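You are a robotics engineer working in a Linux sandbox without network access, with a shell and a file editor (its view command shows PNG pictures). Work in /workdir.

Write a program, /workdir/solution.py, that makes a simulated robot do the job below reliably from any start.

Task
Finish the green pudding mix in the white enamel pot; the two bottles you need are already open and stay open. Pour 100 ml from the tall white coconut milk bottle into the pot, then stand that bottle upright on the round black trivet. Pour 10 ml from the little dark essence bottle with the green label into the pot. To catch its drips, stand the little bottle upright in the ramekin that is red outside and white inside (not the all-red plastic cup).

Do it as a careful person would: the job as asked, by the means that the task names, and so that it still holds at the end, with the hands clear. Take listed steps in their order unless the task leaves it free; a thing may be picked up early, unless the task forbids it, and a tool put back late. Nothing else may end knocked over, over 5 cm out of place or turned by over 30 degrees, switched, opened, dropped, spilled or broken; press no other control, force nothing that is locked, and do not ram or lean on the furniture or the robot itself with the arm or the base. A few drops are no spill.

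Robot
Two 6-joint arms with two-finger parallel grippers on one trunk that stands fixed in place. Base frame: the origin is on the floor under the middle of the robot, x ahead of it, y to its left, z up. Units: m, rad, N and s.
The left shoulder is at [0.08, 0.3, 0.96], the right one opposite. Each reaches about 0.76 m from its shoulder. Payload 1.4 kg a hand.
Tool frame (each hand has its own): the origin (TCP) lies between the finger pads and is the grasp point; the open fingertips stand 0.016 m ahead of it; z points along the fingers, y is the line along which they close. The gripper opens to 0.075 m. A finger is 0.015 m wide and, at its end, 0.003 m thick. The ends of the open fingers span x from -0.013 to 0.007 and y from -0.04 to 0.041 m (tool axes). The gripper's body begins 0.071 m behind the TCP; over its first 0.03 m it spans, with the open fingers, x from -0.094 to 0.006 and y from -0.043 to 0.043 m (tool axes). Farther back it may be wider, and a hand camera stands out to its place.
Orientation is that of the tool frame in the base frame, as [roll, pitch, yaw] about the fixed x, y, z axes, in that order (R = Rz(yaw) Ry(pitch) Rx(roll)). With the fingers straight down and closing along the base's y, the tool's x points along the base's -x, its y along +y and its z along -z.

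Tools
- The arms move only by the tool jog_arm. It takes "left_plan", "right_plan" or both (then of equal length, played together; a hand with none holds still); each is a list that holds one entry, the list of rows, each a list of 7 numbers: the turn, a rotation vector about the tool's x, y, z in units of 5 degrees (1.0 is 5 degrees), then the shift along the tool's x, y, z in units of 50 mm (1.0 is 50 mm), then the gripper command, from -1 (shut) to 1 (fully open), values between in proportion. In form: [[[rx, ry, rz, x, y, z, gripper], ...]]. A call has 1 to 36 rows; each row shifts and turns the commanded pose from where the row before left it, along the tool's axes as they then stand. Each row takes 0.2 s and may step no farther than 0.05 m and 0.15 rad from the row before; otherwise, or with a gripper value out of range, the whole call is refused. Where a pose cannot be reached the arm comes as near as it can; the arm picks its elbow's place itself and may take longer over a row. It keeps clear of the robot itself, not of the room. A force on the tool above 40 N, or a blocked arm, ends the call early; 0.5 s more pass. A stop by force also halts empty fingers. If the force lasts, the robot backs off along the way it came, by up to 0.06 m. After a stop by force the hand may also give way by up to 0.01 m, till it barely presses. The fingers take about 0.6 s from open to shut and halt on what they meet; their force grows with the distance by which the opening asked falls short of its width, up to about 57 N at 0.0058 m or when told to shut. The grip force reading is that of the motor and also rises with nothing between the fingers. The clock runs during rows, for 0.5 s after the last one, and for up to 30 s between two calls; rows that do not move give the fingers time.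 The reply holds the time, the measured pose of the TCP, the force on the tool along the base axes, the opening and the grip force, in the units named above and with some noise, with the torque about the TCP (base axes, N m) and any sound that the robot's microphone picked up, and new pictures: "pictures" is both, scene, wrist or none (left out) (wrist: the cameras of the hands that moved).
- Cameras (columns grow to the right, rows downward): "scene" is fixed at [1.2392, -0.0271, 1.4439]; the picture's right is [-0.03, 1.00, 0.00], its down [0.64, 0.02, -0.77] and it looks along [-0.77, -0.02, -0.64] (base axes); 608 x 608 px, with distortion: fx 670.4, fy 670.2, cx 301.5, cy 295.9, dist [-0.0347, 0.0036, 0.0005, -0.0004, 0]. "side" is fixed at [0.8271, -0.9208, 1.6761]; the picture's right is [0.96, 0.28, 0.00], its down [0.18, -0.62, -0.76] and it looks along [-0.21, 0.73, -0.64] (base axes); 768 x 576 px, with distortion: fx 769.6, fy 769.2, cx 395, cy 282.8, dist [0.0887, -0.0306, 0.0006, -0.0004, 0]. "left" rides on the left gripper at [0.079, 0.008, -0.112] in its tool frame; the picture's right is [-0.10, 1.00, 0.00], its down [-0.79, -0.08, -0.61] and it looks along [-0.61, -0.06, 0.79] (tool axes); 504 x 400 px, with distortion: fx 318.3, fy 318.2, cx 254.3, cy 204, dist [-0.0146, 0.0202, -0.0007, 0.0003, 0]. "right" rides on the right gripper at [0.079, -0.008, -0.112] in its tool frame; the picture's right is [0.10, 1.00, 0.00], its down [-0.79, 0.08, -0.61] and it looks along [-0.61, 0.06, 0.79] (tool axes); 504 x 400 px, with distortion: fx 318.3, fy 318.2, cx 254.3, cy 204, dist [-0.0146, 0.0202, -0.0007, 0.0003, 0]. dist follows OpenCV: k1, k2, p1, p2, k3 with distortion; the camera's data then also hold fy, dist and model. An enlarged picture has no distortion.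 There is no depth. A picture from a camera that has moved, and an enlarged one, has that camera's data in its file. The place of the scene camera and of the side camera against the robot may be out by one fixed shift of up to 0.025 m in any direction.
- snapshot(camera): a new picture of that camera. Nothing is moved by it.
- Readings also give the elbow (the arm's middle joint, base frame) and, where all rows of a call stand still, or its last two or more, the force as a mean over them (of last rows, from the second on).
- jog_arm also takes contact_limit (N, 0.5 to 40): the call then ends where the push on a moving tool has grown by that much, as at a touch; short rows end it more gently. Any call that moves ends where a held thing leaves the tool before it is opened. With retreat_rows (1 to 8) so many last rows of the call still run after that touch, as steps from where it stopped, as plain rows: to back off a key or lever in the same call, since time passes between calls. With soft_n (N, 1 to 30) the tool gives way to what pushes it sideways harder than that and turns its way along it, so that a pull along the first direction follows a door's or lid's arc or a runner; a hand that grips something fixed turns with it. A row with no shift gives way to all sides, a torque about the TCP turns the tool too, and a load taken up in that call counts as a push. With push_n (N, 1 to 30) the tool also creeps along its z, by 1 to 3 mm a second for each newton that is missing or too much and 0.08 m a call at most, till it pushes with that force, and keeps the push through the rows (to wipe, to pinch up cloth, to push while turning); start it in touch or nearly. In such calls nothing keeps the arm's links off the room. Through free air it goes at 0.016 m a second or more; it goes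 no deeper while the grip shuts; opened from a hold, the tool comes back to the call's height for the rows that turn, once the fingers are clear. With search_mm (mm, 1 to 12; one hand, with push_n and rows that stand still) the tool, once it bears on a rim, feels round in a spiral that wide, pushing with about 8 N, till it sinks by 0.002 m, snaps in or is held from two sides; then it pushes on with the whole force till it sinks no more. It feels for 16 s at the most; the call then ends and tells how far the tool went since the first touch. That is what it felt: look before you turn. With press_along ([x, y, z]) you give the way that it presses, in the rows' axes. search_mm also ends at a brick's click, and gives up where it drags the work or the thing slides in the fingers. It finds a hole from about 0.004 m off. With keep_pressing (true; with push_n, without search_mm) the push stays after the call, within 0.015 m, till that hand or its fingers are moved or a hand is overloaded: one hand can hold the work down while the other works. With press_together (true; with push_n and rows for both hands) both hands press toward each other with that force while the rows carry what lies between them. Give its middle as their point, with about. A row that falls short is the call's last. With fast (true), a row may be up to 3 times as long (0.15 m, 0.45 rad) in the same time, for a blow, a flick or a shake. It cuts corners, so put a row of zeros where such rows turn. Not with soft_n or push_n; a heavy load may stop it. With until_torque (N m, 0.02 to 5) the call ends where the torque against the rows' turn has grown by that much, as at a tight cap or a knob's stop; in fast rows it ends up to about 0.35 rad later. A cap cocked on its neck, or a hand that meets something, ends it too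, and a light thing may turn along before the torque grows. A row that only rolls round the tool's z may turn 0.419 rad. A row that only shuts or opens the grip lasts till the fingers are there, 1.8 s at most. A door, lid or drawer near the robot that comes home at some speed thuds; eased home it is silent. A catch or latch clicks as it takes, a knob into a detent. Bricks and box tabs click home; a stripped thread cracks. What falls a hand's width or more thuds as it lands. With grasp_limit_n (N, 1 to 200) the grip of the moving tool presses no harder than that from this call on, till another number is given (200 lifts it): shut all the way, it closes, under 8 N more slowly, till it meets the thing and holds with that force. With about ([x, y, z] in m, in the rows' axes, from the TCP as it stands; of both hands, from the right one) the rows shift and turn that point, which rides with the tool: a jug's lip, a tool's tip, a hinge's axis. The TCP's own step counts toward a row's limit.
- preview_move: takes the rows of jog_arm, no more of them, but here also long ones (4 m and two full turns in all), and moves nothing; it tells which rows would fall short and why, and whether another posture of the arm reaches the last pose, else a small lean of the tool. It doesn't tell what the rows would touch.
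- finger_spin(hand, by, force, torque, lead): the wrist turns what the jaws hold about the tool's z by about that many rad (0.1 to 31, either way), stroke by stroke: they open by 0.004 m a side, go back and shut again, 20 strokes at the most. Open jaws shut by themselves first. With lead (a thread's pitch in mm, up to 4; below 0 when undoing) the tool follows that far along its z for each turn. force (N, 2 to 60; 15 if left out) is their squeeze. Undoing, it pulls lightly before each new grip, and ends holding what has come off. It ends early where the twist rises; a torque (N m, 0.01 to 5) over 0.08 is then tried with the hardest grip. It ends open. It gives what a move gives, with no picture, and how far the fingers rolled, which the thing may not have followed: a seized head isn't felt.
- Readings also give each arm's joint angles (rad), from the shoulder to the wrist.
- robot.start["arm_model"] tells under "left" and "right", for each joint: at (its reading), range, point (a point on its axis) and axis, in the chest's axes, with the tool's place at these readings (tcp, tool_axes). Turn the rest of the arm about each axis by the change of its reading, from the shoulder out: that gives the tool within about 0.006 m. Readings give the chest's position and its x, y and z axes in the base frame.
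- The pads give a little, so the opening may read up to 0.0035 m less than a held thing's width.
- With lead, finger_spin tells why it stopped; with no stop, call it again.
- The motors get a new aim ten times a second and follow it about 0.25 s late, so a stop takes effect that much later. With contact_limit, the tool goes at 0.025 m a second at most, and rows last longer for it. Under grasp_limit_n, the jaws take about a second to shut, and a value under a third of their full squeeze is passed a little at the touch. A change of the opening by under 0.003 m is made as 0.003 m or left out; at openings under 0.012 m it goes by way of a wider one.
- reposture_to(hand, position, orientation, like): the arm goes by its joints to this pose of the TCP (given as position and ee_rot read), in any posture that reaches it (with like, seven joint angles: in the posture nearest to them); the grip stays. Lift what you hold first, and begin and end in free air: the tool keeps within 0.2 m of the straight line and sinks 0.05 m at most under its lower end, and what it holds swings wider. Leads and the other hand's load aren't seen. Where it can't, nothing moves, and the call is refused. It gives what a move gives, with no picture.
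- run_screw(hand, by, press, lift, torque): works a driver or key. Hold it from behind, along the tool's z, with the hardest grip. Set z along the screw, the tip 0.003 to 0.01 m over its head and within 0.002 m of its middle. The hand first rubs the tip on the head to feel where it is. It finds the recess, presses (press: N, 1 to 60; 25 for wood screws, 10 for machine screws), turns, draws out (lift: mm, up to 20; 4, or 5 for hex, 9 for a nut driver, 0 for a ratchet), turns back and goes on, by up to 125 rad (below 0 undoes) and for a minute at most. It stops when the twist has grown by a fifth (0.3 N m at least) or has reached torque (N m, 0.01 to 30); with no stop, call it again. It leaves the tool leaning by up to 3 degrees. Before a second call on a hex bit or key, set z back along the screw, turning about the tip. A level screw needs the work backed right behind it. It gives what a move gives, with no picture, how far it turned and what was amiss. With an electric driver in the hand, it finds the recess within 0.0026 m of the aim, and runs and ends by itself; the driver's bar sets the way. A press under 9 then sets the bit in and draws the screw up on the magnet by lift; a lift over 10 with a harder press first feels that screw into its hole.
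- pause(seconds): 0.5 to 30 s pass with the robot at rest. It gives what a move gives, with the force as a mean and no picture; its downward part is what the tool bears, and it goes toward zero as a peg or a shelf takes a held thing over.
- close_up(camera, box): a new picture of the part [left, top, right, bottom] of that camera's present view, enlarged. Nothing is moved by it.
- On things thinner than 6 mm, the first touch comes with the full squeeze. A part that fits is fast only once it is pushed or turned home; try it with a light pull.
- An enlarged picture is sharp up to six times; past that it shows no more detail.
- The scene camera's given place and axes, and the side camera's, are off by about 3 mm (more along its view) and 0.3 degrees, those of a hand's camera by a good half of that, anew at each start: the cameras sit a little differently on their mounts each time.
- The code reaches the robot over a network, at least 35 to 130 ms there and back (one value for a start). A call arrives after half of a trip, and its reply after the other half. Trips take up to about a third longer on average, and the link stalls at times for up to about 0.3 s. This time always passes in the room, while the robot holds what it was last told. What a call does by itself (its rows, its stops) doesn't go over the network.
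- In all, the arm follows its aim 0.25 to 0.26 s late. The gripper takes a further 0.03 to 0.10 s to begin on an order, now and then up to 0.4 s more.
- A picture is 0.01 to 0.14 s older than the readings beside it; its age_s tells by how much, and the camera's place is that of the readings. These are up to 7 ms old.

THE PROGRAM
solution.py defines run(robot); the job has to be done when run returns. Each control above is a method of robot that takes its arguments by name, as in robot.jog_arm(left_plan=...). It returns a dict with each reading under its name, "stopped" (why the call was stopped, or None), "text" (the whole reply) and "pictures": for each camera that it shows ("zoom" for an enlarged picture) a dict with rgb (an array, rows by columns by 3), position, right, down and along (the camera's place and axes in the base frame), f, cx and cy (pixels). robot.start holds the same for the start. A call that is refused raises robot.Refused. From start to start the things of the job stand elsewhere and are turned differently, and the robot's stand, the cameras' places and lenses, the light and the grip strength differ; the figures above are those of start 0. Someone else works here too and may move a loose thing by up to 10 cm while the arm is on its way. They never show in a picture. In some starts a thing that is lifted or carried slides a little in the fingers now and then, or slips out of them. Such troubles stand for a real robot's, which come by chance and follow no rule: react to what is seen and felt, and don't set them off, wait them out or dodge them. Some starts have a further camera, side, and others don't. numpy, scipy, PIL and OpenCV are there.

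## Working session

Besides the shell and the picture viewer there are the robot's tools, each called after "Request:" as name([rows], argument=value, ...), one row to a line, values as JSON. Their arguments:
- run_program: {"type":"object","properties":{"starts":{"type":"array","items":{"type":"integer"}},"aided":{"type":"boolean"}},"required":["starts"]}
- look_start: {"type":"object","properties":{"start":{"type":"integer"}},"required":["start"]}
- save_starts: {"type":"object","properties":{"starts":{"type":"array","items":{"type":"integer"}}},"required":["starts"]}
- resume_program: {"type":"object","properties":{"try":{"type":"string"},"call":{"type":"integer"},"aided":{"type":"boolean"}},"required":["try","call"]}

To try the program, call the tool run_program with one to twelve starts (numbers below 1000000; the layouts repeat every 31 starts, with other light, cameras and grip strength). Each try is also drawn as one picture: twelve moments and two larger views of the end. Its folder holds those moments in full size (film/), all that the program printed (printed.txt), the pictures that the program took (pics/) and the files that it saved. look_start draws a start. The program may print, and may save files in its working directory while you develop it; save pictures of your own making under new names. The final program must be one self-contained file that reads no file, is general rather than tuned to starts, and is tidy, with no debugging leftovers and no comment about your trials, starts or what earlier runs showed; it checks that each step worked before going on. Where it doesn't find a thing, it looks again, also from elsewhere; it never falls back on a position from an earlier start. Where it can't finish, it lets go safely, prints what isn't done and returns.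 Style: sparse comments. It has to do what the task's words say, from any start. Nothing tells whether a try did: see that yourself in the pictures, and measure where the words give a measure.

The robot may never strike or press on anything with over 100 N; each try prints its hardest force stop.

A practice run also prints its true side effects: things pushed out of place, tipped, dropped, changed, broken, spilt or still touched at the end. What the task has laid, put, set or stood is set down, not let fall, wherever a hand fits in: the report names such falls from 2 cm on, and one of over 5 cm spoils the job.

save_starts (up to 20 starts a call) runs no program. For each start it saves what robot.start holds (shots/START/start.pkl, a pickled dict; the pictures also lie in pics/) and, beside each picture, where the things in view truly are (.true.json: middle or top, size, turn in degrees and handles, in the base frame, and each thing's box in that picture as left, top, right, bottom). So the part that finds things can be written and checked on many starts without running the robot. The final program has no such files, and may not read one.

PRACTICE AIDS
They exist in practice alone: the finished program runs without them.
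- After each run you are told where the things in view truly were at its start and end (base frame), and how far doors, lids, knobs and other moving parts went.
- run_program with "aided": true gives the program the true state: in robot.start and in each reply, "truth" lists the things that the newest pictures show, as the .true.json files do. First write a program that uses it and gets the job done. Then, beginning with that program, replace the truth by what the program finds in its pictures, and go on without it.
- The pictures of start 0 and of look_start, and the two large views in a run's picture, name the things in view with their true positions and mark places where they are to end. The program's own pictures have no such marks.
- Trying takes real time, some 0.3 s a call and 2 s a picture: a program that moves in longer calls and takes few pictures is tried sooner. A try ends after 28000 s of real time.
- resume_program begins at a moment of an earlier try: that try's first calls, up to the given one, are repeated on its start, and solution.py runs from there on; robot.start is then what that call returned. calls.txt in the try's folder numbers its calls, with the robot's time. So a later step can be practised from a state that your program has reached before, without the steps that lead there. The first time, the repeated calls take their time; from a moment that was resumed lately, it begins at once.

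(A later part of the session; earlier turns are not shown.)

Request:
run_program(starts=[0,3,7,13,14], aided=true)

```text
start 0: the program ran to its end; ended at 383 s after 334 calls; force stops 0; side effects: none; picture: runs/011_start0/film.png
truly, at the start (base frame, m): coconut milk bottle middle [0.706, -0.119, 0.859], turned -64.0 degrees; enamel pot middle [0.722, 0.099, 0.806], turned -45.0 degrees; trivet top [0.63, -0.282, 0.778], turned 121.0 degrees; pandan essence bottle middle [0.375, 0.162, 0.805], turned 10.0 degrees; ramekin middle [0.477, -0.008, 0.783], turned -29.0 degrees; fluted pudding mould middle [0.423, 0.338, 0.795], turned -45.0 degrees; gas knob middle [0.224, 0.421, 0.807], turned to 0.0 degrees (shut 0.0, open 170.0); cartridge cover middle [0.347, 0.533, 0.842], turned to -0.0 degrees (shut 0.0, open 120.0); cartridge lock middle [0.366, 0.525, 0.798], slid to 0.0 (shut 0.0, open 0.01); trivet middle [0.63, -0.282, 0.769], turned 121.0 degrees; banana slice middle [0.567, 0.448, 0.768], turned -167.0 degrees; lid middle [0.622, 0.297, 0.767], turned -45.0 degrees; banana slice middle [0.547, 0.477, 0.768], turned -150.0 degrees; banana slice middle [0.601, 0.439, 0.768], turned -178.0 degrees; banana slice middle [0.58, 0.482, 0.768], turned -141.0 degrees; banana slice middle [0.55, 0.512, 0.768], turned 125.0 degrees
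truly, at the end (base frame, m): coconut milk bottle middle [0.622, -0.288, 0.877], turned -71.0 degrees; enamel pot middle [0.722, 0.099, 0.806], turned -45.0 degrees; trivet top [0.63, -0.282, 0.778], turned 121.0 degrees; pandan essence bottle middle [0.492, 0.006, 0.813], turned -9.0 degrees; ramekin middle [0.477, -0.008, 0.783], turned -29.0 degrees; cartridge cover middle [0.347, 0.533, 0.842], turned to -0.0 degrees (shut 0.0, open 120.0); gas knob middle [0.224, 0.421, 0.807], turned to 0.0 degrees (shut 0.0, open 170.0); cartridge lock middle [0.366, 0.525, 0.798], slid to 0.0 (shut 0.0, open 0.01); table gas stove middle [0.233, 0.608, 0.816], turned -45.0 degrees; fluted pudding mould middle [0.423, 0.338, 0.795], turned -45.0 degrees; banana slice middle [0.547, 0.477, 0.768], turned -150.0 degrees; banana slice middle [0.55, 0.512, 0.768], turned 125.0 degrees; banana slice middle [0.567, 0.448, 0.768], turned -167.0 degrees; banana slice middle [0.575, 0.536, 0.768], turned 68.0 degrees; banana slice middle [0.58, 0.482, 0.768], turned -141.0 degrees; plate for the banana slices middle [0.596, 0.49, 0.77], turned -45.0 degrees
truly, parts that move: gas knob turns from 0 (shut) to 170 (open) degrees: 0 at the start, 0 to 0 on the way, 0 at the end; cartridge cover turns from 0 (shut) to 120 (open) degrees: -0 at the start, -0 to -0 on the way, -0 at the end; cartridge lock slides from 0 (shut) to 10 (open) mm: 0 at the start, 0 to 0 on the way, 0 at the end; agar box flap turns from 0 (shut) to 150 (open) degrees: -0 at the start, -0 to -0 on the way, -0 at the end
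poured [99.7, 12.8] stood 2 t 382.6 pics 208

start 3: the program ran to its end; ended at 280 s after 225 calls; force stops 0; side effects: spilled 14 ml or g; something was spilt; picture: runs/011_start3/film.png
truly, at the start (base frame, m): coconut milk bottle middle [0.721, -0.099, 0.859], turned -45.0 degrees; enamel pot middle [0.631, 0.112, 0.806], turned 40.0 degrees; trivet top [0.559, -0.22, 0.778], turned 54.0 degrees; pandan essence bottle middle [0.39, 0.093, 0.805], turned 65.0 degrees; ramekin middle [0.322, -0.011, 0.783], turned 69.0 degrees; fluted pudding mould middle [0.387, 0.373, 0.795], turned -45.0 degrees; trivet middle [0.559, -0.22, 0.769], turned 54.0 degrees; lid middle [0.587, 0.332, 0.767], turned -45.0 degrees; banana slice middle [0.531, 0.484, 0.768], turned -167.0 degrees; banana slice middle [0.511, 0.512, 0.768], turned -150.0 degrees; banana slice middle [0.565, 0.475, 0.768], turned -178.0 degrees; gas knob middle [0.189, 0.456, 0.807], turned to 0.0 degrees (shut 0.0, open 170.0); cartridge lock middle [0.331, 0.56, 0.798], slid to 0.0 (shut 0.0, open 0.01); cartridge cover middle [0.312, 0.569, 0.842], turned to -0.0 degrees (shut 0.0, open 120.0); banana slice middle [0.544, 0.518, 0.768], turned -141.0 degrees; banana slice middle [0.515, 0.547, 0.768], turned 125.0 degrees
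truly, at the end (base frame, m): coconut milk bottle middle [0.558, -0.214, 0.877], turned -38.0 degrees; enamel pot middle [0.631, 0.112, 0.806], turned 40.0 degrees; trivet top [0.559, -0.22, 0.778], turned 54.0 degrees; pandan essence bottle middle [0.34, -0.025, 0.813], turned 40.0 degrees; ramekin middle [0.323, -0.013, 0.783], turned 69.0 degrees; cartridge cover middle [0.312, 0.569, 0.842], turned to -0.0 degrees (shut 0.0, open 120.0); gas knob middle [0.189, 0.456, 0.807], turned to 0.0 degrees (shut 0.0, open 170.0); cartridge lock middle [0.331, 0.56, 0.798], slid to 0.0 (shut 0.0, open 0.01); fluted pudding mould middle [0.387, 0.373, 0.795], turned -45.0 degrees; table gas stove middle [0.198, 0.643, 0.816], turned -45.0 degrees; banana slice middle [0.511, 0.512, 0.768], turned -150.0 degrees; banana slice middle [0.515, 0.547, 0.768], turned 125.0 degrees; banana slice middle [0.531, 0.484, 0.768], turned -167.0 degrees; banana slice middle [0.544, 0.518, 0.768], turned -141.0 degrees; banana slice middle [0.539, 0.572, 0.768], turned 68.0 degrees; plate for the banana slices middle [0.561, 0.525, 0.77], turned -45.0 degrees
truly, parts that move: gas knob turns from 0 (shut) to 170 (open) degrees: 0 at the start, 0 to 0 on the way, 0 at the end; cartridge lock slides from 0 (shut) to 10 (open) mm: 0 at the start, 0 to 0 on the way, 0 at the end; cartridge cover turns from 0 (shut) to 120 (open) degrees: -0 at the start, -0 to -0 on the way, -0 at the end; agar box flap turns from 0 (shut) to 150 (open) degrees: -0 at the start, -0 to -0 on the way, -0 at the end
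poured [99.2, 9.8] stood 2 t 278.0 pics 146

start 7: the program ran to its end; ended at 336 s after 242 calls; force stops 0; side effects: pandan tipped; spilled 15 ml or g; pandan is still touched; something was spilt; picture: runs/011_start7/film.png
truly, at the start (base frame, m): coconut milk bottle middle [0.59, -0.23, 0.859], turned -90.0 degrees; enamel pot middle [0.702, -0.028, 0.806], turned -96.0 degrees; trivet top [0.406, -0.107, 0.778], turned 103.0 degrees; pandan essence bottle middle [0.475, 0.27, 0.805], turned 43.0 degrees; ramekin middle [0.347, 0.12, 0.783], turned 3.0 degrees; trivet middle [0.406, -0.107, 0.769], turned 103.0 degrees; ladle middle [0.625, -0.417, 0.802], turned -101.0 degrees; fluted pudding mould middle [0.688, 0.34, 0.795], turned -90.0 degrees; gas knob middle [0.606, 0.539, 0.807], turned to 0.0 degrees (shut 0.0, open 170.0); lid middle [0.73, -0.25, 0.768], turned -90.0 degrees; spoon middle [0.72, -0.4, 0.769], turned -90.0 degrees; lid middle [0.8, 0.17, 0.767], turned -90.0 degrees; cartridge cover middle [0.773, 0.532, 0.842], turned to -0.0 degrees (shut 0.0, open 120.0); cartridge lock middle [0.78, 0.512, 0.798], slid to 0.0 (shut 0.0, open 0.01)
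truly, at the end (base frame, m): coconut milk bottle middle [0.406, -0.106, 0.877], turned -58.0 degrees; enamel pot middle [0.702, -0.028, 0.806], turned -96.0 degrees; pandan essence bottle middle [0.686, -0.078, 0.925], turned 34.0 degrees; ramekin middle [0.347, 0.12, 0.783], turned 3.0 degrees; lid middle [0.73, -0.25, 0.768], turned -90.0 degrees; whisk middle [0.887, -0.027, 0.784], turned -92.0 degrees; trivet middle [0.406, -0.107, 0.769], turned 103.0 degrees; lid middle [0.8, 0.17, 0.767], turned -90.0 degrees; yellow pudding cup middle [1.022, -0.15, 0.783], turned -90.0 degrees; measuring jug middle [0.862, -0.405, 0.832], turned -80.0 degrees; spoon middle [0.72, -0.4, 0.769], turned -90.0 degrees; box of agar powder middle [1.018, 0.11, 0.797], turned -90.0 degrees; ladle middle [0.625, -0.417, 0.802], turned -101.0 degrees; fluted pudding mould middle [0.688, 0.34, 0.795], turned -90.0 degrees; banana slice middle [0.885, 0.286, 0.768], turned 137.0 degrees
truly, parts that move: gas knob turns from 0 (shut) to 170 (open) degrees: 0 at the start, 0 to 0 on the way, 0 at the end; cartridge cover turns from 0 (shut) to 120 (open) degrees: -0 at the start, -0 to -0 on the way, -0 at the end; cartridge lock slides from 0 (shut) to 10 (open) mm: 0 at the start, 0 to 0 on the way, 0 at the end
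Not finished: no more runs out of the essence bottle
poured [101.0, -0.5] stood 1 t 335.5 pics 158

start 13: the program ran to its end; ended at 339 s after 242 calls; force stops 0; side effects: pandan tipped; spilled 15 ml or g; pandan is still touched; something was spilt; picture: runs/011_start13/film.png
truly, at the start (base frame, m): coconut milk bottle middle [0.792, -0.099, 0.859], turned -45.0 degrees; enamel pot middle [0.758, 0.134, 0.806], turned -45.0 degrees; trivet top [0.67, -0.245, 0.778], turned 166.0 degrees; pandan essence bottle middle [0.391, 0.088, 0.805], turned -79.0 degrees; ramekin middle [0.408, -0.03, 0.783], turned 117.0 degrees; fluted pudding mould middle [0.458, 0.373, 0.795], turned -45.0 degrees; gas knob middle [0.26, 0.456, 0.807], turned to 0.0 degrees (shut 0.0, open 170.0); cartridge cover middle [0.382, 0.569, 0.842], turned to -0.0 degrees (shut 0.0, open 120.0); cartridge lock middle [0.402, 0.56, 0.798], slid to 0.0 (shut 0.0, open 0.01); lid middle [0.658, 0.332, 0.767], turned -45.0 degrees; trivet middle [0.67, -0.245, 0.769], turned 166.0 degrees; banana slice middle [0.602, 0.484, 0.768], turned -167.0 degrees; banana slice middle [0.582, 0.512, 0.768], turned -150.0 degrees; banana slice middle [0.636, 0.475, 0.768], turned -178.0 degrees; banana slice middle [0.615, 0.518, 0.768], turned -141.0 degrees; banana slice middle [0.585, 0.547, 0.768], turned 125.0 degrees
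truly, at the end (base frame, m): coconut milk bottle middle [0.662, -0.241, 0.877], turned -42.0 degrees; enamel pot middle [0.758, 0.134, 0.806], turned -45.0 degrees; trivet top [0.67, -0.245, 0.778], turned 166.0 degrees; pandan essence bottle middle [0.758, 0.068, 0.933], turned -2.0 degrees; ramekin middle [0.408, -0.03, 0.783], turned 117.0 degrees; lid middle [0.905, -0.014, 0.768], turned -45.0 degrees; whisk middle [0.859, 0.255, 0.784], turned -47.0 degrees; lid middle [0.658, 0.332, 0.767], turned -45.0 degrees; trivet middle [0.67, -0.245, 0.769], turned 166.0 degrees; measuring jug middle [1.108, -0.03, 0.832], turned -35.0 degrees; spoon middle [1.004, -0.127, 0.769], turned -45.0 degrees; box of agar powder middle [0.854, 0.444, 0.797], turned -45.0 degrees; ladle middle [0.949, -0.206, 0.802], turned -56.0 degrees; fluted pudding mould middle [0.458, 0.373, 0.795], turned -45.0 degrees
truly, parts that move: gas knob turns from 0 (shut) to 170 (open) degrees: 0 at the start, 0 to 0 on the way, 0 at the end; cartridge cover turns from 0 (shut) to 120 (open) degrees: -0 at the start, -0 to -0 on the way, -0 at the end; cartridge lock slides from 0 (shut) to 10 (open) mm: 0 at the start, 0 to 0 on the way, 0 at the end
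Not finished: no more runs out of the essence bottle
poured [102.0, -0.3] stood 1 t 338.8 pics 158

start 14: the program ran to its end; ended at 46 s after 36 calls; force stops 0; side effects: coconut milk tipped; coconut milk is still touched; pot is still touched; picture: runs/011_start14/film.png
truly, at the start (base frame, m): coconut milk bottle middle [0.721, -0.099, 0.859], turned -45.0 degrees; enamel pot middle [0.687, 0.134, 0.806], turned -45.0 degrees; trivet top [0.624, -0.243, 0.778], turned -152.0 degrees; pandan essence bottle middle [0.368, 0.15, 0.805], turned -6.0 degrees; ramekin middle [0.455, -0.056, 0.783], turned 25.0 degrees; fluted pudding mould middle [0.387, 0.373, 0.795], turned -45.0 degrees; lid middle [0.587, 0.332, 0.767], turned -45.0 degrees; banana slice middle [0.531, 0.484, 0.768], turned -167.0 degrees; trivet middle [0.624, -0.243, 0.769], turned -152.0 degrees; banana slice middle [0.511, 0.512, 0.768], turned -150.0 degrees; banana slice middle [0.565, 0.475, 0.768], turned -178.0 degrees; gas knob middle [0.189, 0.456, 0.807], turned to 0.0 degrees (shut 0.0, open 170.0); cartridge lock middle [0.331, 0.56, 0.798], slid to 0.0 (shut 0.0, open 0.01); cartridge cover middle [0.312, 0.569, 0.842], turned to -0.0 degrees (shut 0.0, open 120.0); banana slice middle [0.544, 0.518, 0.768], turned -141.0 degrees; banana slice middle [0.515, 0.547, 0.768], turned 125.0 degrees
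truly, at the end (base frame, m): coconut milk bottle middle [0.631, 0.227, 0.886], turned -9.0 degrees; enamel pot middle [0.687, 0.134, 0.806], turned -45.0 degrees; trivet top [0.624, -0.243, 0.778], turned -152.0 degrees; pandan essence bottle middle [0.368, 0.15, 0.805], turned -6.0 degrees; ramekin middle [0.455, -0.056, 0.783], turned 25.0 degrees; lid middle [0.587, 0.332, 0.767], turned -45.0 degrees; whisk middle [0.788, 0.255, 0.784], turned -47.0 degrees; cartridge cover middle [0.312, 0.569, 0.842], turned to -0.0 degrees (shut 0.0, open 120.0); gas knob middle [0.189, 0.456, 0.807], turned to 0.0 degrees (shut 0.0, open 170.0); cartridge lock middle [0.331, 0.56, 0.798], slid to 0.0 (shut 0.0, open 0.01); agar box flap middle [0.781, 0.442, 0.835], turned to -0.0 degrees (shut 0.0, open 150.0); fluted pudding mould middle [0.387, 0.373, 0.795], turned -45.0 degrees; box of agar powder middle [0.783, 0.444, 0.797], turned -45.0 degrees; banana slice middle [0.565, 0.475, 0.768], turned -178.0 degrees; table gas stove middle [0.198, 0.643, 0.816], turned -45.0 degrees; banana slice middle [0.597, 0.489, 0.768], turned 141.0 degrees
truly, parts that move: gas knob turns from 0 (shut) to 170 (open) degrees: 0 at the start, 0 to 0 on the way, 0 at the end; cartridge lock slides from 0 (shut) to 10 (open) mm: 0 at the start, 0 to 0 on the way, 0 at the end; cartridge cover turns from 0 (shut) to 120 (open) degrees: -0 at the start, -0 to -0 on the way, -0 at the end; agar box flap turns from 0 (shut) to 150 (open) degrees: -0 at the start, -0 to -0 on the way, -0 at the end
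Not finished: stopped in row 3 (right hand): the arm was blocked; the commanded pose is now the measured one
poured [0.0, 0.0] stood 0 t 46.4 pics 23
```

```bash
cd /workdir
ls runs/011_start14; grep -v "cand\|inspect\|find" runs/011_start14/log.txt | cut -c1-220; for s in 0 3 7; do echo == $s; grep "roll\|GAUGE\|pour plan\|held\|weigh\|!!\|grasp" runs/011_start$s/log.txt | sed 's/^\[[0-9]* [0-9]*s \(p[0-9]*\)\]/\1/;s/np.float64//g' | tr '\n' ';' | sed 's/p[0-9]* roll [0-9.]* -> /r/g;s/GAUGE /G/g' | cut -c1-1900; echo; done
```

```text
calls.txt
film
film.png
log.txt
pics
printed.txt
solution.py
windows.pkl
[1 4s p4]   follow l {} p [0.281 0.487 1.049] err [-1.5  1.1 -1.2] dq [-7.6 -2.2  5.8 -3.2 -4.2 -5.8] trim [ 7.6  2.2 -5.8  3.2  4.2  5.8] q3 2.05
[2 7s p4]   follow r {} p [ 0.281 -0.486  1.05 ] err [-1.4  0.7  0.4] dq [  0.4 -10.3   7.   -2.3   3.8   4.1] trim [-0.4 10.3 -7.   2.3 -3.8 -4.1] q3 2.06
[12 7s p14] choose right 15.0
[13 17s p14]   follow r {} p [ 0.621 -0.117  1.011] err [ 1.5  1.7 -2.7] dq [ 2.7  8.9 -4.2 -4.7  3.3  1.5] trim [-3.1  1.4 -7.   7.  -7.  -5.6] q3 0.91
[16 19s p17] look milk bottle True score 0.42 tool [ 98.    3.6 236.8] err [-1.7  5.  15.6] bias [ 0.7  2.1 -0.8]
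[16 19s p17] shift [-17.6  -3.3   0. ]
[17 22s p17]   follow r {'pace': 0.7} p [ 0.636 -0.114  0.912] err [-0.4 -0.3 -1.4] dq [-0.2 -0.7 -4.4 16.4 -2.4 -9.6] trim [-3.1  2.1 -2.5 -9.4 -4.6  4. ] q3 1.81
[18 23s p18] look milk bottle True score 0.34 tool [103.    1.4 115.2] err [-3.   4.1 22.3] bias [ 0.6  1.8 -1.1]
[19 25s p18]   follow r {'pace': 0.7} p [ 0.669 -0.108  0.916] err [ 2.5 -0.9  4.4] dq [-4.7 -0.3 -5.3 -8.4 -7.9  1.4] trim [ 1.7  2.4  2.8 -1.   3.3  2.6] q3 1.63
[20 26s p18]   follow r {} p [ 0.663 -0.108  0.905] err [-2.8 -0.3 -6.1] dq [ 1.1  2.5 11.1 -1.   1.3  2.4] trim [ 0.5 -0.1 -8.4 -0.1  2.   2.6] q3 1.65
[21 27s p18]   follow r {} p [ 0.668 -0.106  0.915] err [1.9 1.  3.2] dq [  0.8   0.6 -13.5  10.5   1.4   1.3] trim [  0.5  -0.1   5.2 -10.6   2.    2.6] q3 1.62
[22 28s p18]   follow r {} p [ 0.665 -0.107  0.909] err [-1.3 -0.3 -2.2] dq [  0.7   0.8   9.6 -10.9   2.2   1.7] trim [ 0.5 -0.1 -4.4  0.3  2.   1. ] q3 1.65
[23 29s p19] look milk bottle True score 0.31 tool [106.4   1.4  85.5] err [-1.6  5.9 24.9] bias [ 0.2  1.3 -1.3]
[24 31s p19]   follow r {'pace': 0.4} p [ 0.719 -0.094  0.906] err [2.2 0.2 4.9] dq [-1.5 -0.3 -9.8 -1.5 -3.1  0.3] trim [2.  0.2 5.4 1.8 5.1 1. ] q3 1.28
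[25 32s p19]   follow r {} p [ 0.714 -0.094  0.895] err [-2.4 -0.1 -5.6] dq [2.2 1.5 5.9 8.8 5.7 2.1] trim [ 2.  -1.3 -0.6 -7.   5.1  1. ] q3 1.29
[26 34s p19]   follow r {} p [ 0.718 -0.094  0.904] err [1.3 0.2 3.1] dq [ 0.5 -0.1 -3.4 -6.8  3.8  0.9] trim [ 1.5 -1.3  2.8 -0.2  1.3  1. ] q3 1.28
[27 35s p19] opening 0.0 0.0668
[27 35s p19] grasp True (np.float64(14.4), array([119.1,   1.4]))
[28 35s p20] held grasp milk bottle centre err(tool) [22.7 -3.3  7.8] tilt 1 0.1 w 0.0668
[29 37s p20]   follow r {'pace': 0.5, 'mass': 0.3} p [ 0.706 -0.097  0.939] err [-0.9  0.3 -5.6] dq [ 1.3  6.3  5.4 -4.5  2.1  0.3] trim [ 1.5 -7.6 -2.6  4.3  1.3  1. ] q3 1.33
[29 37s p20] weigh 0.292 [ 1.5 -8.3 -3.   2.6  1.3  1. ]
[30 39s p20]   follow r {'pace': 0.5, 'mass': np.float64(0.2924576918024779)} p [ 0.698 -0.1    0.981] err [1.3 0.3 1.7] dq [-0.7  2.1 -2.1 -9.2 -2.5 -0.4] trim [  2.2 -10.3  -0.9  11.8   3.8   1. ] q3 1.34
[30 39s p20] weigh 0.257 [  2.2 -13.2  -3.    3.8   3.9   1.1]
[31 39s p21] held lifted milk bottle centre err(tool) [25.4 -4.   8.1] tilt 1 0.5 w 0.0668
[33 39s p23] pour plan [ 0.674  1.375  0.68  -0.538  1.561  1.075] 1.0 cost 0.38 hidden 0.00 mouth [-38.5  22.4 219.8]
[34 43s p23]   follow r {} p [0.632 0.209 0.959] err [-0.2  0.8 16. ] dq [  1.7 -18.1  -1.5  -9.3   2.1 -11.5] trim [ 0.5  4.9 -1.5 13.   1.7 12.6] q3 0.68
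[35 45s p23]   follow r {} p [0.633 0.208 0.936] err [ 0.6 -0.7 -6.8] dq [-1.   7.1 -3.1 13.3  1.7  3.7] trim [ 0.5 -2.2 -1.5 -0.2  0.   8.9] q3 0.68
[36 46s p23] !! stopped in row 3 (right hand): the arm was blocked; the commanded pose is now the measured one []
== 0
p20 grasp True ((9.5), array([117.9,   2. ]));p21 held grasp milk bottle centre err(tool) [ 5.6 -6.5  3.7] tilt 0 0.5 w 0.0663;p21 !! stopped in row 5 (right hand): the held thing left the tool; the commanded pose is now the measured one [];p31 grasp True ((14.9), array([114.8,   2.9]));p32 held grasp milk bottle centre err(tool) [20.  -7.8 -9.6] tilt 1 0.1 w 0.0647;p32 weigh 0.257 [ -2.1  -4.7 -10.3   2.6  -6.9  -5. ];p32 weigh 0.251 [-2.1 -9.6 -9.3  3.5 -9.7 -5. ];p33 held lifted milk bottle centre err(tool) [23.  -6.1 -8.1] tilt 1 0.2 w 0.0647;p35 pour plan [ 0.535  1.308  0.622 -0.134  1.27   1.06 ] 1.0 cost 0.30 hidden 0.01 mouth [-36.6  10.7 206.3];p43 Gset 6;r73.12;p49 G-0.15 +- 0.13;r77.70;p55 G-0.09 +- 0.13;r81.40;p61 G0.01 +- 0.16;r84.59;p67 G-0.07 +- 0.15;r88.15;p73 G25.79 +- 0.21;r90.23;p79 G51.56 +- 0.17;r92.70;p85 G97.07 +- 0.20;r91.62;p91 G99.67 +- 0.15;p92 held poured milk bottle centre err(tool) [ 12.7 -16.2 -13.9] tilt 60 61.6 w 0.0644;p109 grasp True ((29.9), array([45.6,  8.4]));p110 held grasp essence bottle centre err(tool) [  3.4 -12.1  -3.8] tilt 0 0.0 w 0.0333;p110 !! stopped in row 5 (right hand): the held thing left the tool; the commanded pose is now the measured one [];p119 grasp True ((34.0), array([46.9,  7.7]));p120 held grasp essence bottle centre err(tool) [  4.9 -12.5  -4.9] tilt 0 0.3 w 0.0333;p120 !! stopped in row 5 (right hand): the held thing left the tool; the commanded pose is now the measured one [];p129 grasp True ((29.6), array([49. ,  5.6]));p130 held grasp essence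 bottle centre err(tool) [  3.1 -11.1  -5.6] tilt 0 0.1 w 0.0333;p130 weigh 0.117 [ 1.1 -4.3  8.5 -0.4  4.2  3.7];p130 weigh 0.083 [ 1.1 -4.6 -5.9  2.1  4.3  3.7];p131 held lifted essence bottle centre err(tool) [  3.1 -10.1  -4.3] tilt 0 0.2 w 0.0333;p133 pour plan [ 0.542  1.313  0.638 -0.17   1.687  1.157] 1.0 cost 0.33 hidden 0.12 mouth [-33.3   3.7 172.4];p1

== 3
p20 grasp True ((14.6), array([114.4,   2.8]));p21 held grasp milk bottle centre err(tool) [16.9 -0.7  1.7] tilt 0 0.2 w 0.066;p21 weigh 0.313 [ -2.3   2.9 -11.4   1.   -2.8  -2.8];p21 weigh 0.232 [-1.5 -8.2 -9.9  3.6 -2.1 -2.8];p22 held lifted milk bottle centre err(tool) [18.  -2.1  2.6] tilt 1 1.3 w 0.066;p24 pour plan [ 0.757  1.24   0.77  -0.225  1.659  1.128] 1.0 cost 0.25 hidden 0.05 mouth [-18.8  35.5 204.4];p32 Gset 6;r73.30;p38 G0.02 +- 0.10;r77.94;p44 G0.01 +- 0.11;r81.69;p50 G0.09 +- 0.11;r85.01;p56 G0.05 +- 0.11;r88.81;p62 G33.83 +- 0.16;r91.11;p68 G74.36 +- 0.17;r91.63;p74 G94.27 +- 0.24;r91.41;p80 G99.21 +- 0.22;p81 held poured milk bottle centre err(tool) [  9.3 -16.5   2.7] tilt 61 61.8 w 0.066;p97 grasp True ((29.8), array([46.2,  7.6]));p98 held grasp essence bottle centre err(tool) [-11.4  -1.6 -14.9] tilt 0 0.1 w 0.0334;p98 weigh 0.130 [ 4.6  5.   1.1 -1.2  3.6  4. ];p98 weigh 0.101 [ 4.6 -5.5 11.7 -1.2  3.5  4. ];p99 held lifted essence bottle centre err(tool) [ -9.3  -3.2 -14.7] tilt 0 0.5 w 0.0334;p101 pour plan [ 0.227  0.745  1.562 -0.233  1.392  2.261] -1.0 cost 0.18 hidden 0.19 mouth [ -1.2 -12.  176.5];p109 Gset 4;r69.43;p113 G-0.22 +- 0.12;r73.49;p117 G-0.78 +- 0.12;r76.45;p121 G-0.74 +- 0.14;r79.27;p125 G-0.73 +- 0.13;r81.68;p129 G-0.66 +- 0.17;r83.82;p133 G9.76 +- 0.59;p134 held poured essence bottle centre err(tool) [ -8.    4.  -16.2] tilt 63 61.9 w 0.0332;

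== 7
p19 grasp True ((15.5), array([111. ,   5.3]));p20 held grasp milk bottle centre err(tool) [ 2.6 -2.3  3.9] tilt 0 0.0 w 0.067;p20 weigh 0.329 [-2.6  1.2 -5.3  0.5  0.9 -0.9];p20 weigh 0.355 [-2.6  0.2 -4.   0.5  0.9 -1. ];p21 held lifted milk bottle centre err(tool) [ 5.2 -2.   3.2] tilt 1 0.3 w 0.067;p23 pour plan [ 0.466  0.881  1.406 -0.421  1.452  1.139] 1.0 cost 0.28 hidden 0.12 mouth [-24.6  40.  206. ];p31 Gset 5;r73.28;p36 G0.03 +- 0.19;r77.87;p41 G0.01 +- 0.18;r81.81;p46 G-0.04 +- 0.16;r85.35;p51 G33.30 +- 0.20;r87.34;p56 G72.49 +- 0.24;r87.98;p61 G96.03 +- 0.26;r87.73;p66 G101.04 +- 0.22;p67 held poured milk bottle centre err(tool) [ 0.5 -9.5  4.4] tilt 61 61.9 w 0.0666;p82 grasp True ((33.9), array([45.1,  9.4]));p83 held grasp essence bottle centre err(tool) [-19.7  -0.5 -19. ] tilt 0 0.1 w 0.0333;p83 weigh 0.084 [-0.9 -1.6 -4.   0.9 -1.7 -2.6];p83 weigh 0.106 [ 0.5 -6.3 12.4 -1.1 -1.8 -1.7];p84 held lifted essence bottle centre err(tool) [-18.7  -1.2 -20. ] tilt 0 0.2 w 0.0333;p86 pour plan [ 0.501  1.218  0.784 -0.069  1.654 -2.302] 1.0 cost 0.25 hidden 0.29 mouth [  7.7  26.3 176.1];p94 Gset 4;r69.49;p98 G-0.58 +- 0.13;r73.70;p102 G-0.40 +- 0.17;r76.92;p106 G-0.49 +- 0.18;r79.77;p110 G-0.43 +- 0.17;r82.19;p114 G-0.53 +- 0.17;r84.57;p118 G-0.57 +- 0.15;r87.52;p122 G-0.71 +- 0.17;r90.54;p126 G-0.46 +- 0.22;r94.06;p130 G-0.51 +- 0.15;r97.71;p134 G-0.73 +- 0.16;r97.66;p138 G-0.60 +- 0.16;r97.61;p142 G-0.71 +- 0.21;r97.26;p146 G-0.54 +- 0.19;r97.22;p150 G-0.68 +- 0.16;r97.36;p154 G-0.36 +- 0.21;r97.34;p158 G-0.51 +- 0.18;
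```

```bash
cd /workdir; ls; wc -l src/*; cat src/a_kin.py src/c_arm.py
```

```text
dev
pics
runs
shots
solution.py
src
start0
  118 src/a_kin.py
  224 src/b_see.py
  159 src/c_arm.py
  147 src/d_room.py
  120 src/e_plan.py
   61 src/f_gauge.py
  266 src/g_job.py
 1095 total
from collections import namedtuple

import cv2
import numpy as np
from scipy import ndimage, optimize
from scipy.spatial.transform import Rotation

UP = np.array([0.0, 0.0, 1.0])
TABLE = 0.76
rad = np.radians
norm = np.linalg.norm


class Trouble(Exception):
    """A step did not work."""


class Slipped(Trouble):
    """The bottle has left the fingers."""


def unit(v):
    v = np.asarray(v, float)
    return v / norm(v, axis=-1, keepdims=True)


def ramp(value, low, high):
    return np.clip((value - low) / (high - low), 0, 1)


def bearing(v):
    return np.arctan2(v[..., 1], v[..., 0])


def level(heading):
    return np.stack([np.cos(heading), np.sin(heading), 0 * heading], -1)


def turn(vector):
    return Rotation.from_rotvec(vector).as_matrix()


def turn_of(matrix):
    return Rotation.from_matrix(matrix).as_rotvec()


def tool_axes(heading, dip, roll=0.0):
    """Fingers along a compass heading, dipped below level, rolled about themselves."""
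    angles = np.stack(np.broadcast_arrays(heading, np.pi / 2 + dip, roll), -1)
    return Rotation.from_euler("ZYZ", angles.reshape(-1, 3)).as_matrix().reshape(angles.shape + (3,))


class Kinematics:
    """Closed-form model of one arm, with its lengths taken from the robot's arm_model."""

    LEAST_BEND = 0.255  # a straighter elbow wobbles

    def __init__(self, model, chest):
        self.used = [i for i, a in enumerate(model["axis"]) if norm(a) > 0.5]
        at = np.array(model["at"])[self.used]
        points = np.array(model["point"])[self.used] + chest
        axes = unit(np.array(model["axis"])[self.used])
        self.low, self.high = np.array(model["range"])[self.used].T
        self.rest = np.array([0, 0, 0, 0, np.pi / 2, 0])
        R, t = np.eye(3), np.zeros(3)
        P, A = [], []
        for point, axis, change in zip(points, axes, self.rest - at):
            P.append(R @ point + t)
            A.append(R @ axis)
            r = turn(axis * change)
            t, R = t + R @ (point - r @ point), R @ r
        tcp = R @ (np.array(model["tcp"]) + chest) + t
        self.sign = np.sign([A[0][2], 1, 1, 1, A[4][0], A[5][2]])
        self.base = np.array([P[0][0], P[0][1], P[1][2]])
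        self.inset = P[1][0] - P[0][0]
        self.upper = P[2][2] - P[1][2]
        self.fore = norm(P[3] - P[2])
        self.bend = np.arctan2(P[2][0] - P[3][0], P[3][2] - P[2][2])
        self.link = P[4][2] - P[3][2]
        self.hand = np.array([tcp[0] - P[5][0], 0.0, tcp[2] - P[4][2]])

    def chain(self, q):
        """Shoulder, elbow, pitch joint, wrist, TCP and the tool's axes for joint angles [..., 6]."""
        a = (np.asarray(q, float) - self.rest) * self.sign
        flat = a.reshape(-1, 6)
        out = level(flat[:, 0])
        pitch = np.cumsum(flat[:, 1:4], 1)
        joints = [self.base + self.inset * out]
        for length, angle in zip((self.upper, self.fore, self.link), (pitch - [0, self.bend, 0]).T):
            joints.append(joints[-1] + length * (np.sin(angle)[:, None] * out + np.cos(angle)[:, None] * UP))
        R = (Rotation.from_euler("ZYX", np.c_[flat[:, 0], pitch[:, 2], flat[:, 4]])
             * Rotation.from_euler("Z", flat[:, 5:6])).as_matrix()
        joints.append(joints[-1] + R @ self.hand)
        return np.stack(joints, 1).reshape(a.shape[:-1] + (5, 3)), R.reshape(a.shape[:-1] + (3, 3))

    def pose(self, q):
        joints, R = self.chain(q)
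        return joints[..., 4, :], R

    def solve(self, p, R):
        """Joint angles for tool poses, and how far (rad) they stay from limits and from full stretch."""
        w = p - R @ self.hand - self.base
        yaw = bearing(w)
        c, s = np.cos(yaw), np.sin(yaw)
        ahead = c[..., None] * R[..., 0, :] + s[..., None] * R[..., 1, :]
        aside = c[..., None] * R[..., 1, :] - s[..., None] * R[..., 0, :]
        pitch = np.arctan2(ahead[..., 2], R[..., 2, 2]) % (2 * np.pi)
        swing = -np.arcsin(np.clip(aside[..., 2], -1, 1))
        roll = np.arctan2(aside[..., 0], aside[..., 1])
        x = np.hypot(w[..., 0], w[..., 1]) - self.inset - self.link * np.sin(pitch)
        z = w[..., 2] - self.link * np.cos(pitch)
        cosine = (x * x + z * z - self.upper ** 2 - self.fore ** 2) / (2 * self.upper * self.fore)
        elbow = np.arccos(np.clip(cosine, -1, 1))
        shoulder = np.arctan2(x, z) - np.arctan2(self.fore * np.sin(elbow), self.upper + self.fore * np.cos(elbow))
        q = np.stack([yaw, shoulder, elbow + self.bend, pitch - shoulder - elbow - self.bend, swing, roll], -1)
        q = q * self.sign + self.rest
        room = np.minimum(q - self.low, self.high - q).min(-1)
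        return q, np.minimum(room, elbow - self.LEAST_BEND + np.minimum(1 - cosine, 0))


class Grip(namedtuple("Grip", "shape dip height ahead")):
    """A bottle in the fingers: their dip when it stands, and where their line meets its axis."""

    @property
    def axis(self):
        return -np.array([np.cos(self.dip), 0, np.sin(self.dip)])

    def point(self, height):
        """A point of the bottle's axis, in the tool frame."""
        return UP * self.ahead + np.multiply.outer(height - self.height, self.axis)

    def pose(self, foot, heading, back=0.0, up=0.0, dip=0.0):
        """The tool's pose for a bottle standing at foot, or one drawn back, raised and dipped from there."""
        R = tool_axes(heading, self.dip + dip)
        return foot + UP * (self.height + up) - R[..., 2] * (self.ahead + back), R


class Arm:
    """Moves one soft arm along joint paths, making up for friction and for the sag under a load."""

    FRICTION = np.array([0.004, 0.011, 0.011, 0.009, 0.006, 0.006])
    STIFFNESS = np.array([80.0, 80.0, 80.0, 10.0, 10.0, 10.0])
    OPEN = 0.075
    # Balls (x, y, z, radius) that fill the hand; those of a finger count y from its pad.
    FINGER = np.array([(-0.003, 0, 0.005, 0.011), (-0.012, 0.002, -0.028, 0.02), (-0.008, 0.006, -0.062, 0.02),
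                       (-0.045, 0.006, -0.058, 0.022), (-0.078, 0.006, -0.068, 0.02)])
    BODY = np.array([(-0.044, 0, -0.1, 0.055), (-0.044, 0, -0.15, 0.045), (0.04, 0, -0.115, 0.015), (0.086, 0, -0.12, 0.015)])

    def __init__(self, robot, side):
        self.robot, self.side = robot, side
        self.kin = Kinematics(robot.start["arm_model"][side], np.array(robot.start["chest position"]))
        self.bias = np.eye(3)  # turn from the tool's axes as read to the true ones
        self.trim, self.way = np.zeros(6), np.zeros(6)
        self.opening, self.grip, self.mass = self.OPEN, None, 0.0
        self.read(robot.start)
        self.aim = self.kin.pose(self.q)

    def read(self, reply):
        R = Rotation.from_euler("xyz", reply[self.side + "_ee_rot"]).as_matrix()
        self.q = self.kin.solve(np.array(reply[self.side + "_position"]), R)[0]
        self.width, self.time = reply[self.side + "_width"], reply["time_s"]

    def pose(self, q=None):
        p, R = self.kin.pose(self.q if q is None else q)
        return p, R @ self.bias

    def solve(self, p, R):
        return self.kin.solve(p, R @ self.bias.T)

    def held(self, q=None):
        """Foot and axis of the bottle in the hand."""
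        p, R = self.pose(q)
        return p + R @ self.grip.point(0.0), R @ self.grip.axis

    def balls(self, q, grip=None):
        """Middles and radii of balls that fill the arm and the bottle in its hand."""
        joints, R = self.kin.chain(q)
        finger = self.FINGER + [0, grip.shape.radius if grip else self.OPEN / 2, 0, 0]
        hand = [self.BODY, finger, finger * [1, -1, 1, 1]]
        if grip:
            hand.append(np.c_[grip.point(grip.shape.balls[0]), grip.shape.balls[1]])
        hand = np.vstack(hand)
        along = np.r_[np.linspace(0.4, 2, 9), 3]
        links = np.maximum(0, 1 - np.abs(along[:, None] - np.arange(5))) @ joints
        middles = joints[..., 4:, :] + hand[:, :3] @ np.swapaxes(R @ self.bias, -1, -2)
        return np.concatenate([middles, links], -2), np.r_[hand[:, 3], np.full(len(along), 0.045)]

    def sag(self, q):
        """How far each joint gives for a kilogram of bottle."""
        p, R = self.kin.pose(q + np.vstack([np.zeros(6), 1e-4 * np.eye(6)]))
        z = (p + R @ (self.grip.point(0.35 * self.grip.shape.height) if self.grip else np.zeros(3)))[:, 2]
        return -9.81 * (z[1:] - z[0]) / 1e-4 / self.STIFFNESS

    def rows_to(self, q):
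        p, R = self.kin.pose(q)
        shift, spin = p - self.aim[0], turn_of(self.aim[1].T @ R)
        count = int(max(norm(shift) / 0.048, norm(spin) / 0.145)) + 1
        rows = [[*spin / count / rad(5), *shift @ self.aim[1] @ turn(spin * i / count) / count / 0.05] for i in range(count)]
        self.aim = p, R
        return rows

    def send(self, rows, **options):
        for first in range(0, len(rows), 36):
            plan = [[*map(float, row), 2 * self.opening / self.OPEN - 1] for row in rows[first:first + 36]]
            reply = self.robot.jog_arm(**{self.side + "_plan": [plan]}, **options)
            self.read(reply)
            if reply["stopped"]:
                self.aim, self.way = self.kin.pose(self.q), np.zeros(6)
            if self.grip and self.width < self.grip.shape.radius:
                self.grip, self.mass = None, 0.0
                raise Slipped("the bottle slipped out of the fingers")
            if reply["stopped"]:
                raise Trouble(reply["stopped"])
        return reply

    def look(self):
        """What the hand's camera shows, with the gripper blanked out."""
        picture = self.send([[0.0] * 6], pictures="wrist")["pictures"][self.side]
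        return self.mounted(View(picture))

    def mounted(self, view):
        p, R = self.pose()
        fix = R @ self.kin.pose(self.q)[1].T
        view.eye, view.axes = p + fix @ (view.eye - p), view.axes @ fix.T
        pad = self.width / 2 - 0.001
        finger = np.array([(0.008, pad, 0.018), (-0.014, pad, 0.018), (0.008, pad + 0.006, 0.018), (-0.094, pad, -0.05),
                           (0.008, pad, -0.07), (0.008, pad + 0.028, -0.06)])
        body = np.array([(x, y, z) for x in (-0.094, 0.008) for y in (-0.06, 0.06) for z in (-0.1, -0.064)])
        for part in (finger, finger * [1, -1, 1], body):
            view.hide_hull(p + part @ R.T)
        return view

    def wait(self, seconds):
        self.send([[0.0] * 6] * max(1, round(seconds / 0.2)))

    def set_opening(self, opening):
        self.opening = opening
        self.wait(0.8)

    def follow(self, path, pace=1.0, mass=None, wait=0.2, free=True):
        """Runs along a path of joint angles, while the load changes to mass. Free: nothing is touched at its end."""
        path = np.vstack([self.q, path])
        p, R = self.kin.pose(path)
        steps = np.maximum(norm(np.diff(p, axis=0), axis=1) / 0.03, norm(np.diff(R, axis=0), axis=(1, 2)) / 0.13)
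        effort = np.r_[0, np.cumsum(steps + 1e-9)]
        t = np.linspace(0, 1, int(effort[-1] / pace) + 3)[1:]
        t = t * t * (3 - 2 * t)
        goals = np.transpose([np.interp(t * effort[-1], effort, joint) for joint in path.T])
        masses = self.mass + t * (0.0 if mass is None else mass - self.mass)
        rows = []
        for last, goal, self.mass in zip([self.q, *goals], goals, masses):
            self.way = np.clip(self.way + (goal - last) / 0.002, -1, 1)
            lead = self.FRICTION * self.way - self.mass * self.sag(goal)
            aim = np.clip(goal + lead + self.trim, self.kin.low + 0.01, self.kin.high - 0.01)
            aim += max(0, self.kin.bend + self.kin.LEAST_BEND - aim[2]) * np.array([0, -0.5, 1, -0.5, 0, 0])
            rows += self.rows_to(aim)
        self.send(rows + [[0.0] * 6] * round(wait / 0.2))
        if free:
            self.trim = np.where(np.abs(self.way) > 0.99, aim - lead - self.q, self.trim)

    def settle(self, q, tolerance):
        for _ in range(3):
            if norm(self.pose(q)[0] - self.pose()[0]) > tolerance:
                self.follow(q)

    def line(self, p, R=None, tolerance=1.0, **how):
        p0, R0 = self.pose()
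        t = np.linspace(0, 1, 9)[1:, None]
        path = self.solve(p0 + t * (p - p0), R0 @ turn(t * turn_of(R0.T @ (R0 if R is None else R))))[0]
        self.follow(path, **how)
        self.settle(path[-1], tolerance)

    def weigh(self):
        """Takes what the lift has left in the trim to be the bottle's own weight."""
        sag, weight = self.sag(self.q), self.FRICTION ** -2
        more = max(-self.mass, -(weight * sag) @ self.trim / ((weight * sag) @ sag))
        self.mass, self.trim = self.mass + more, self.trim + more * sag
```

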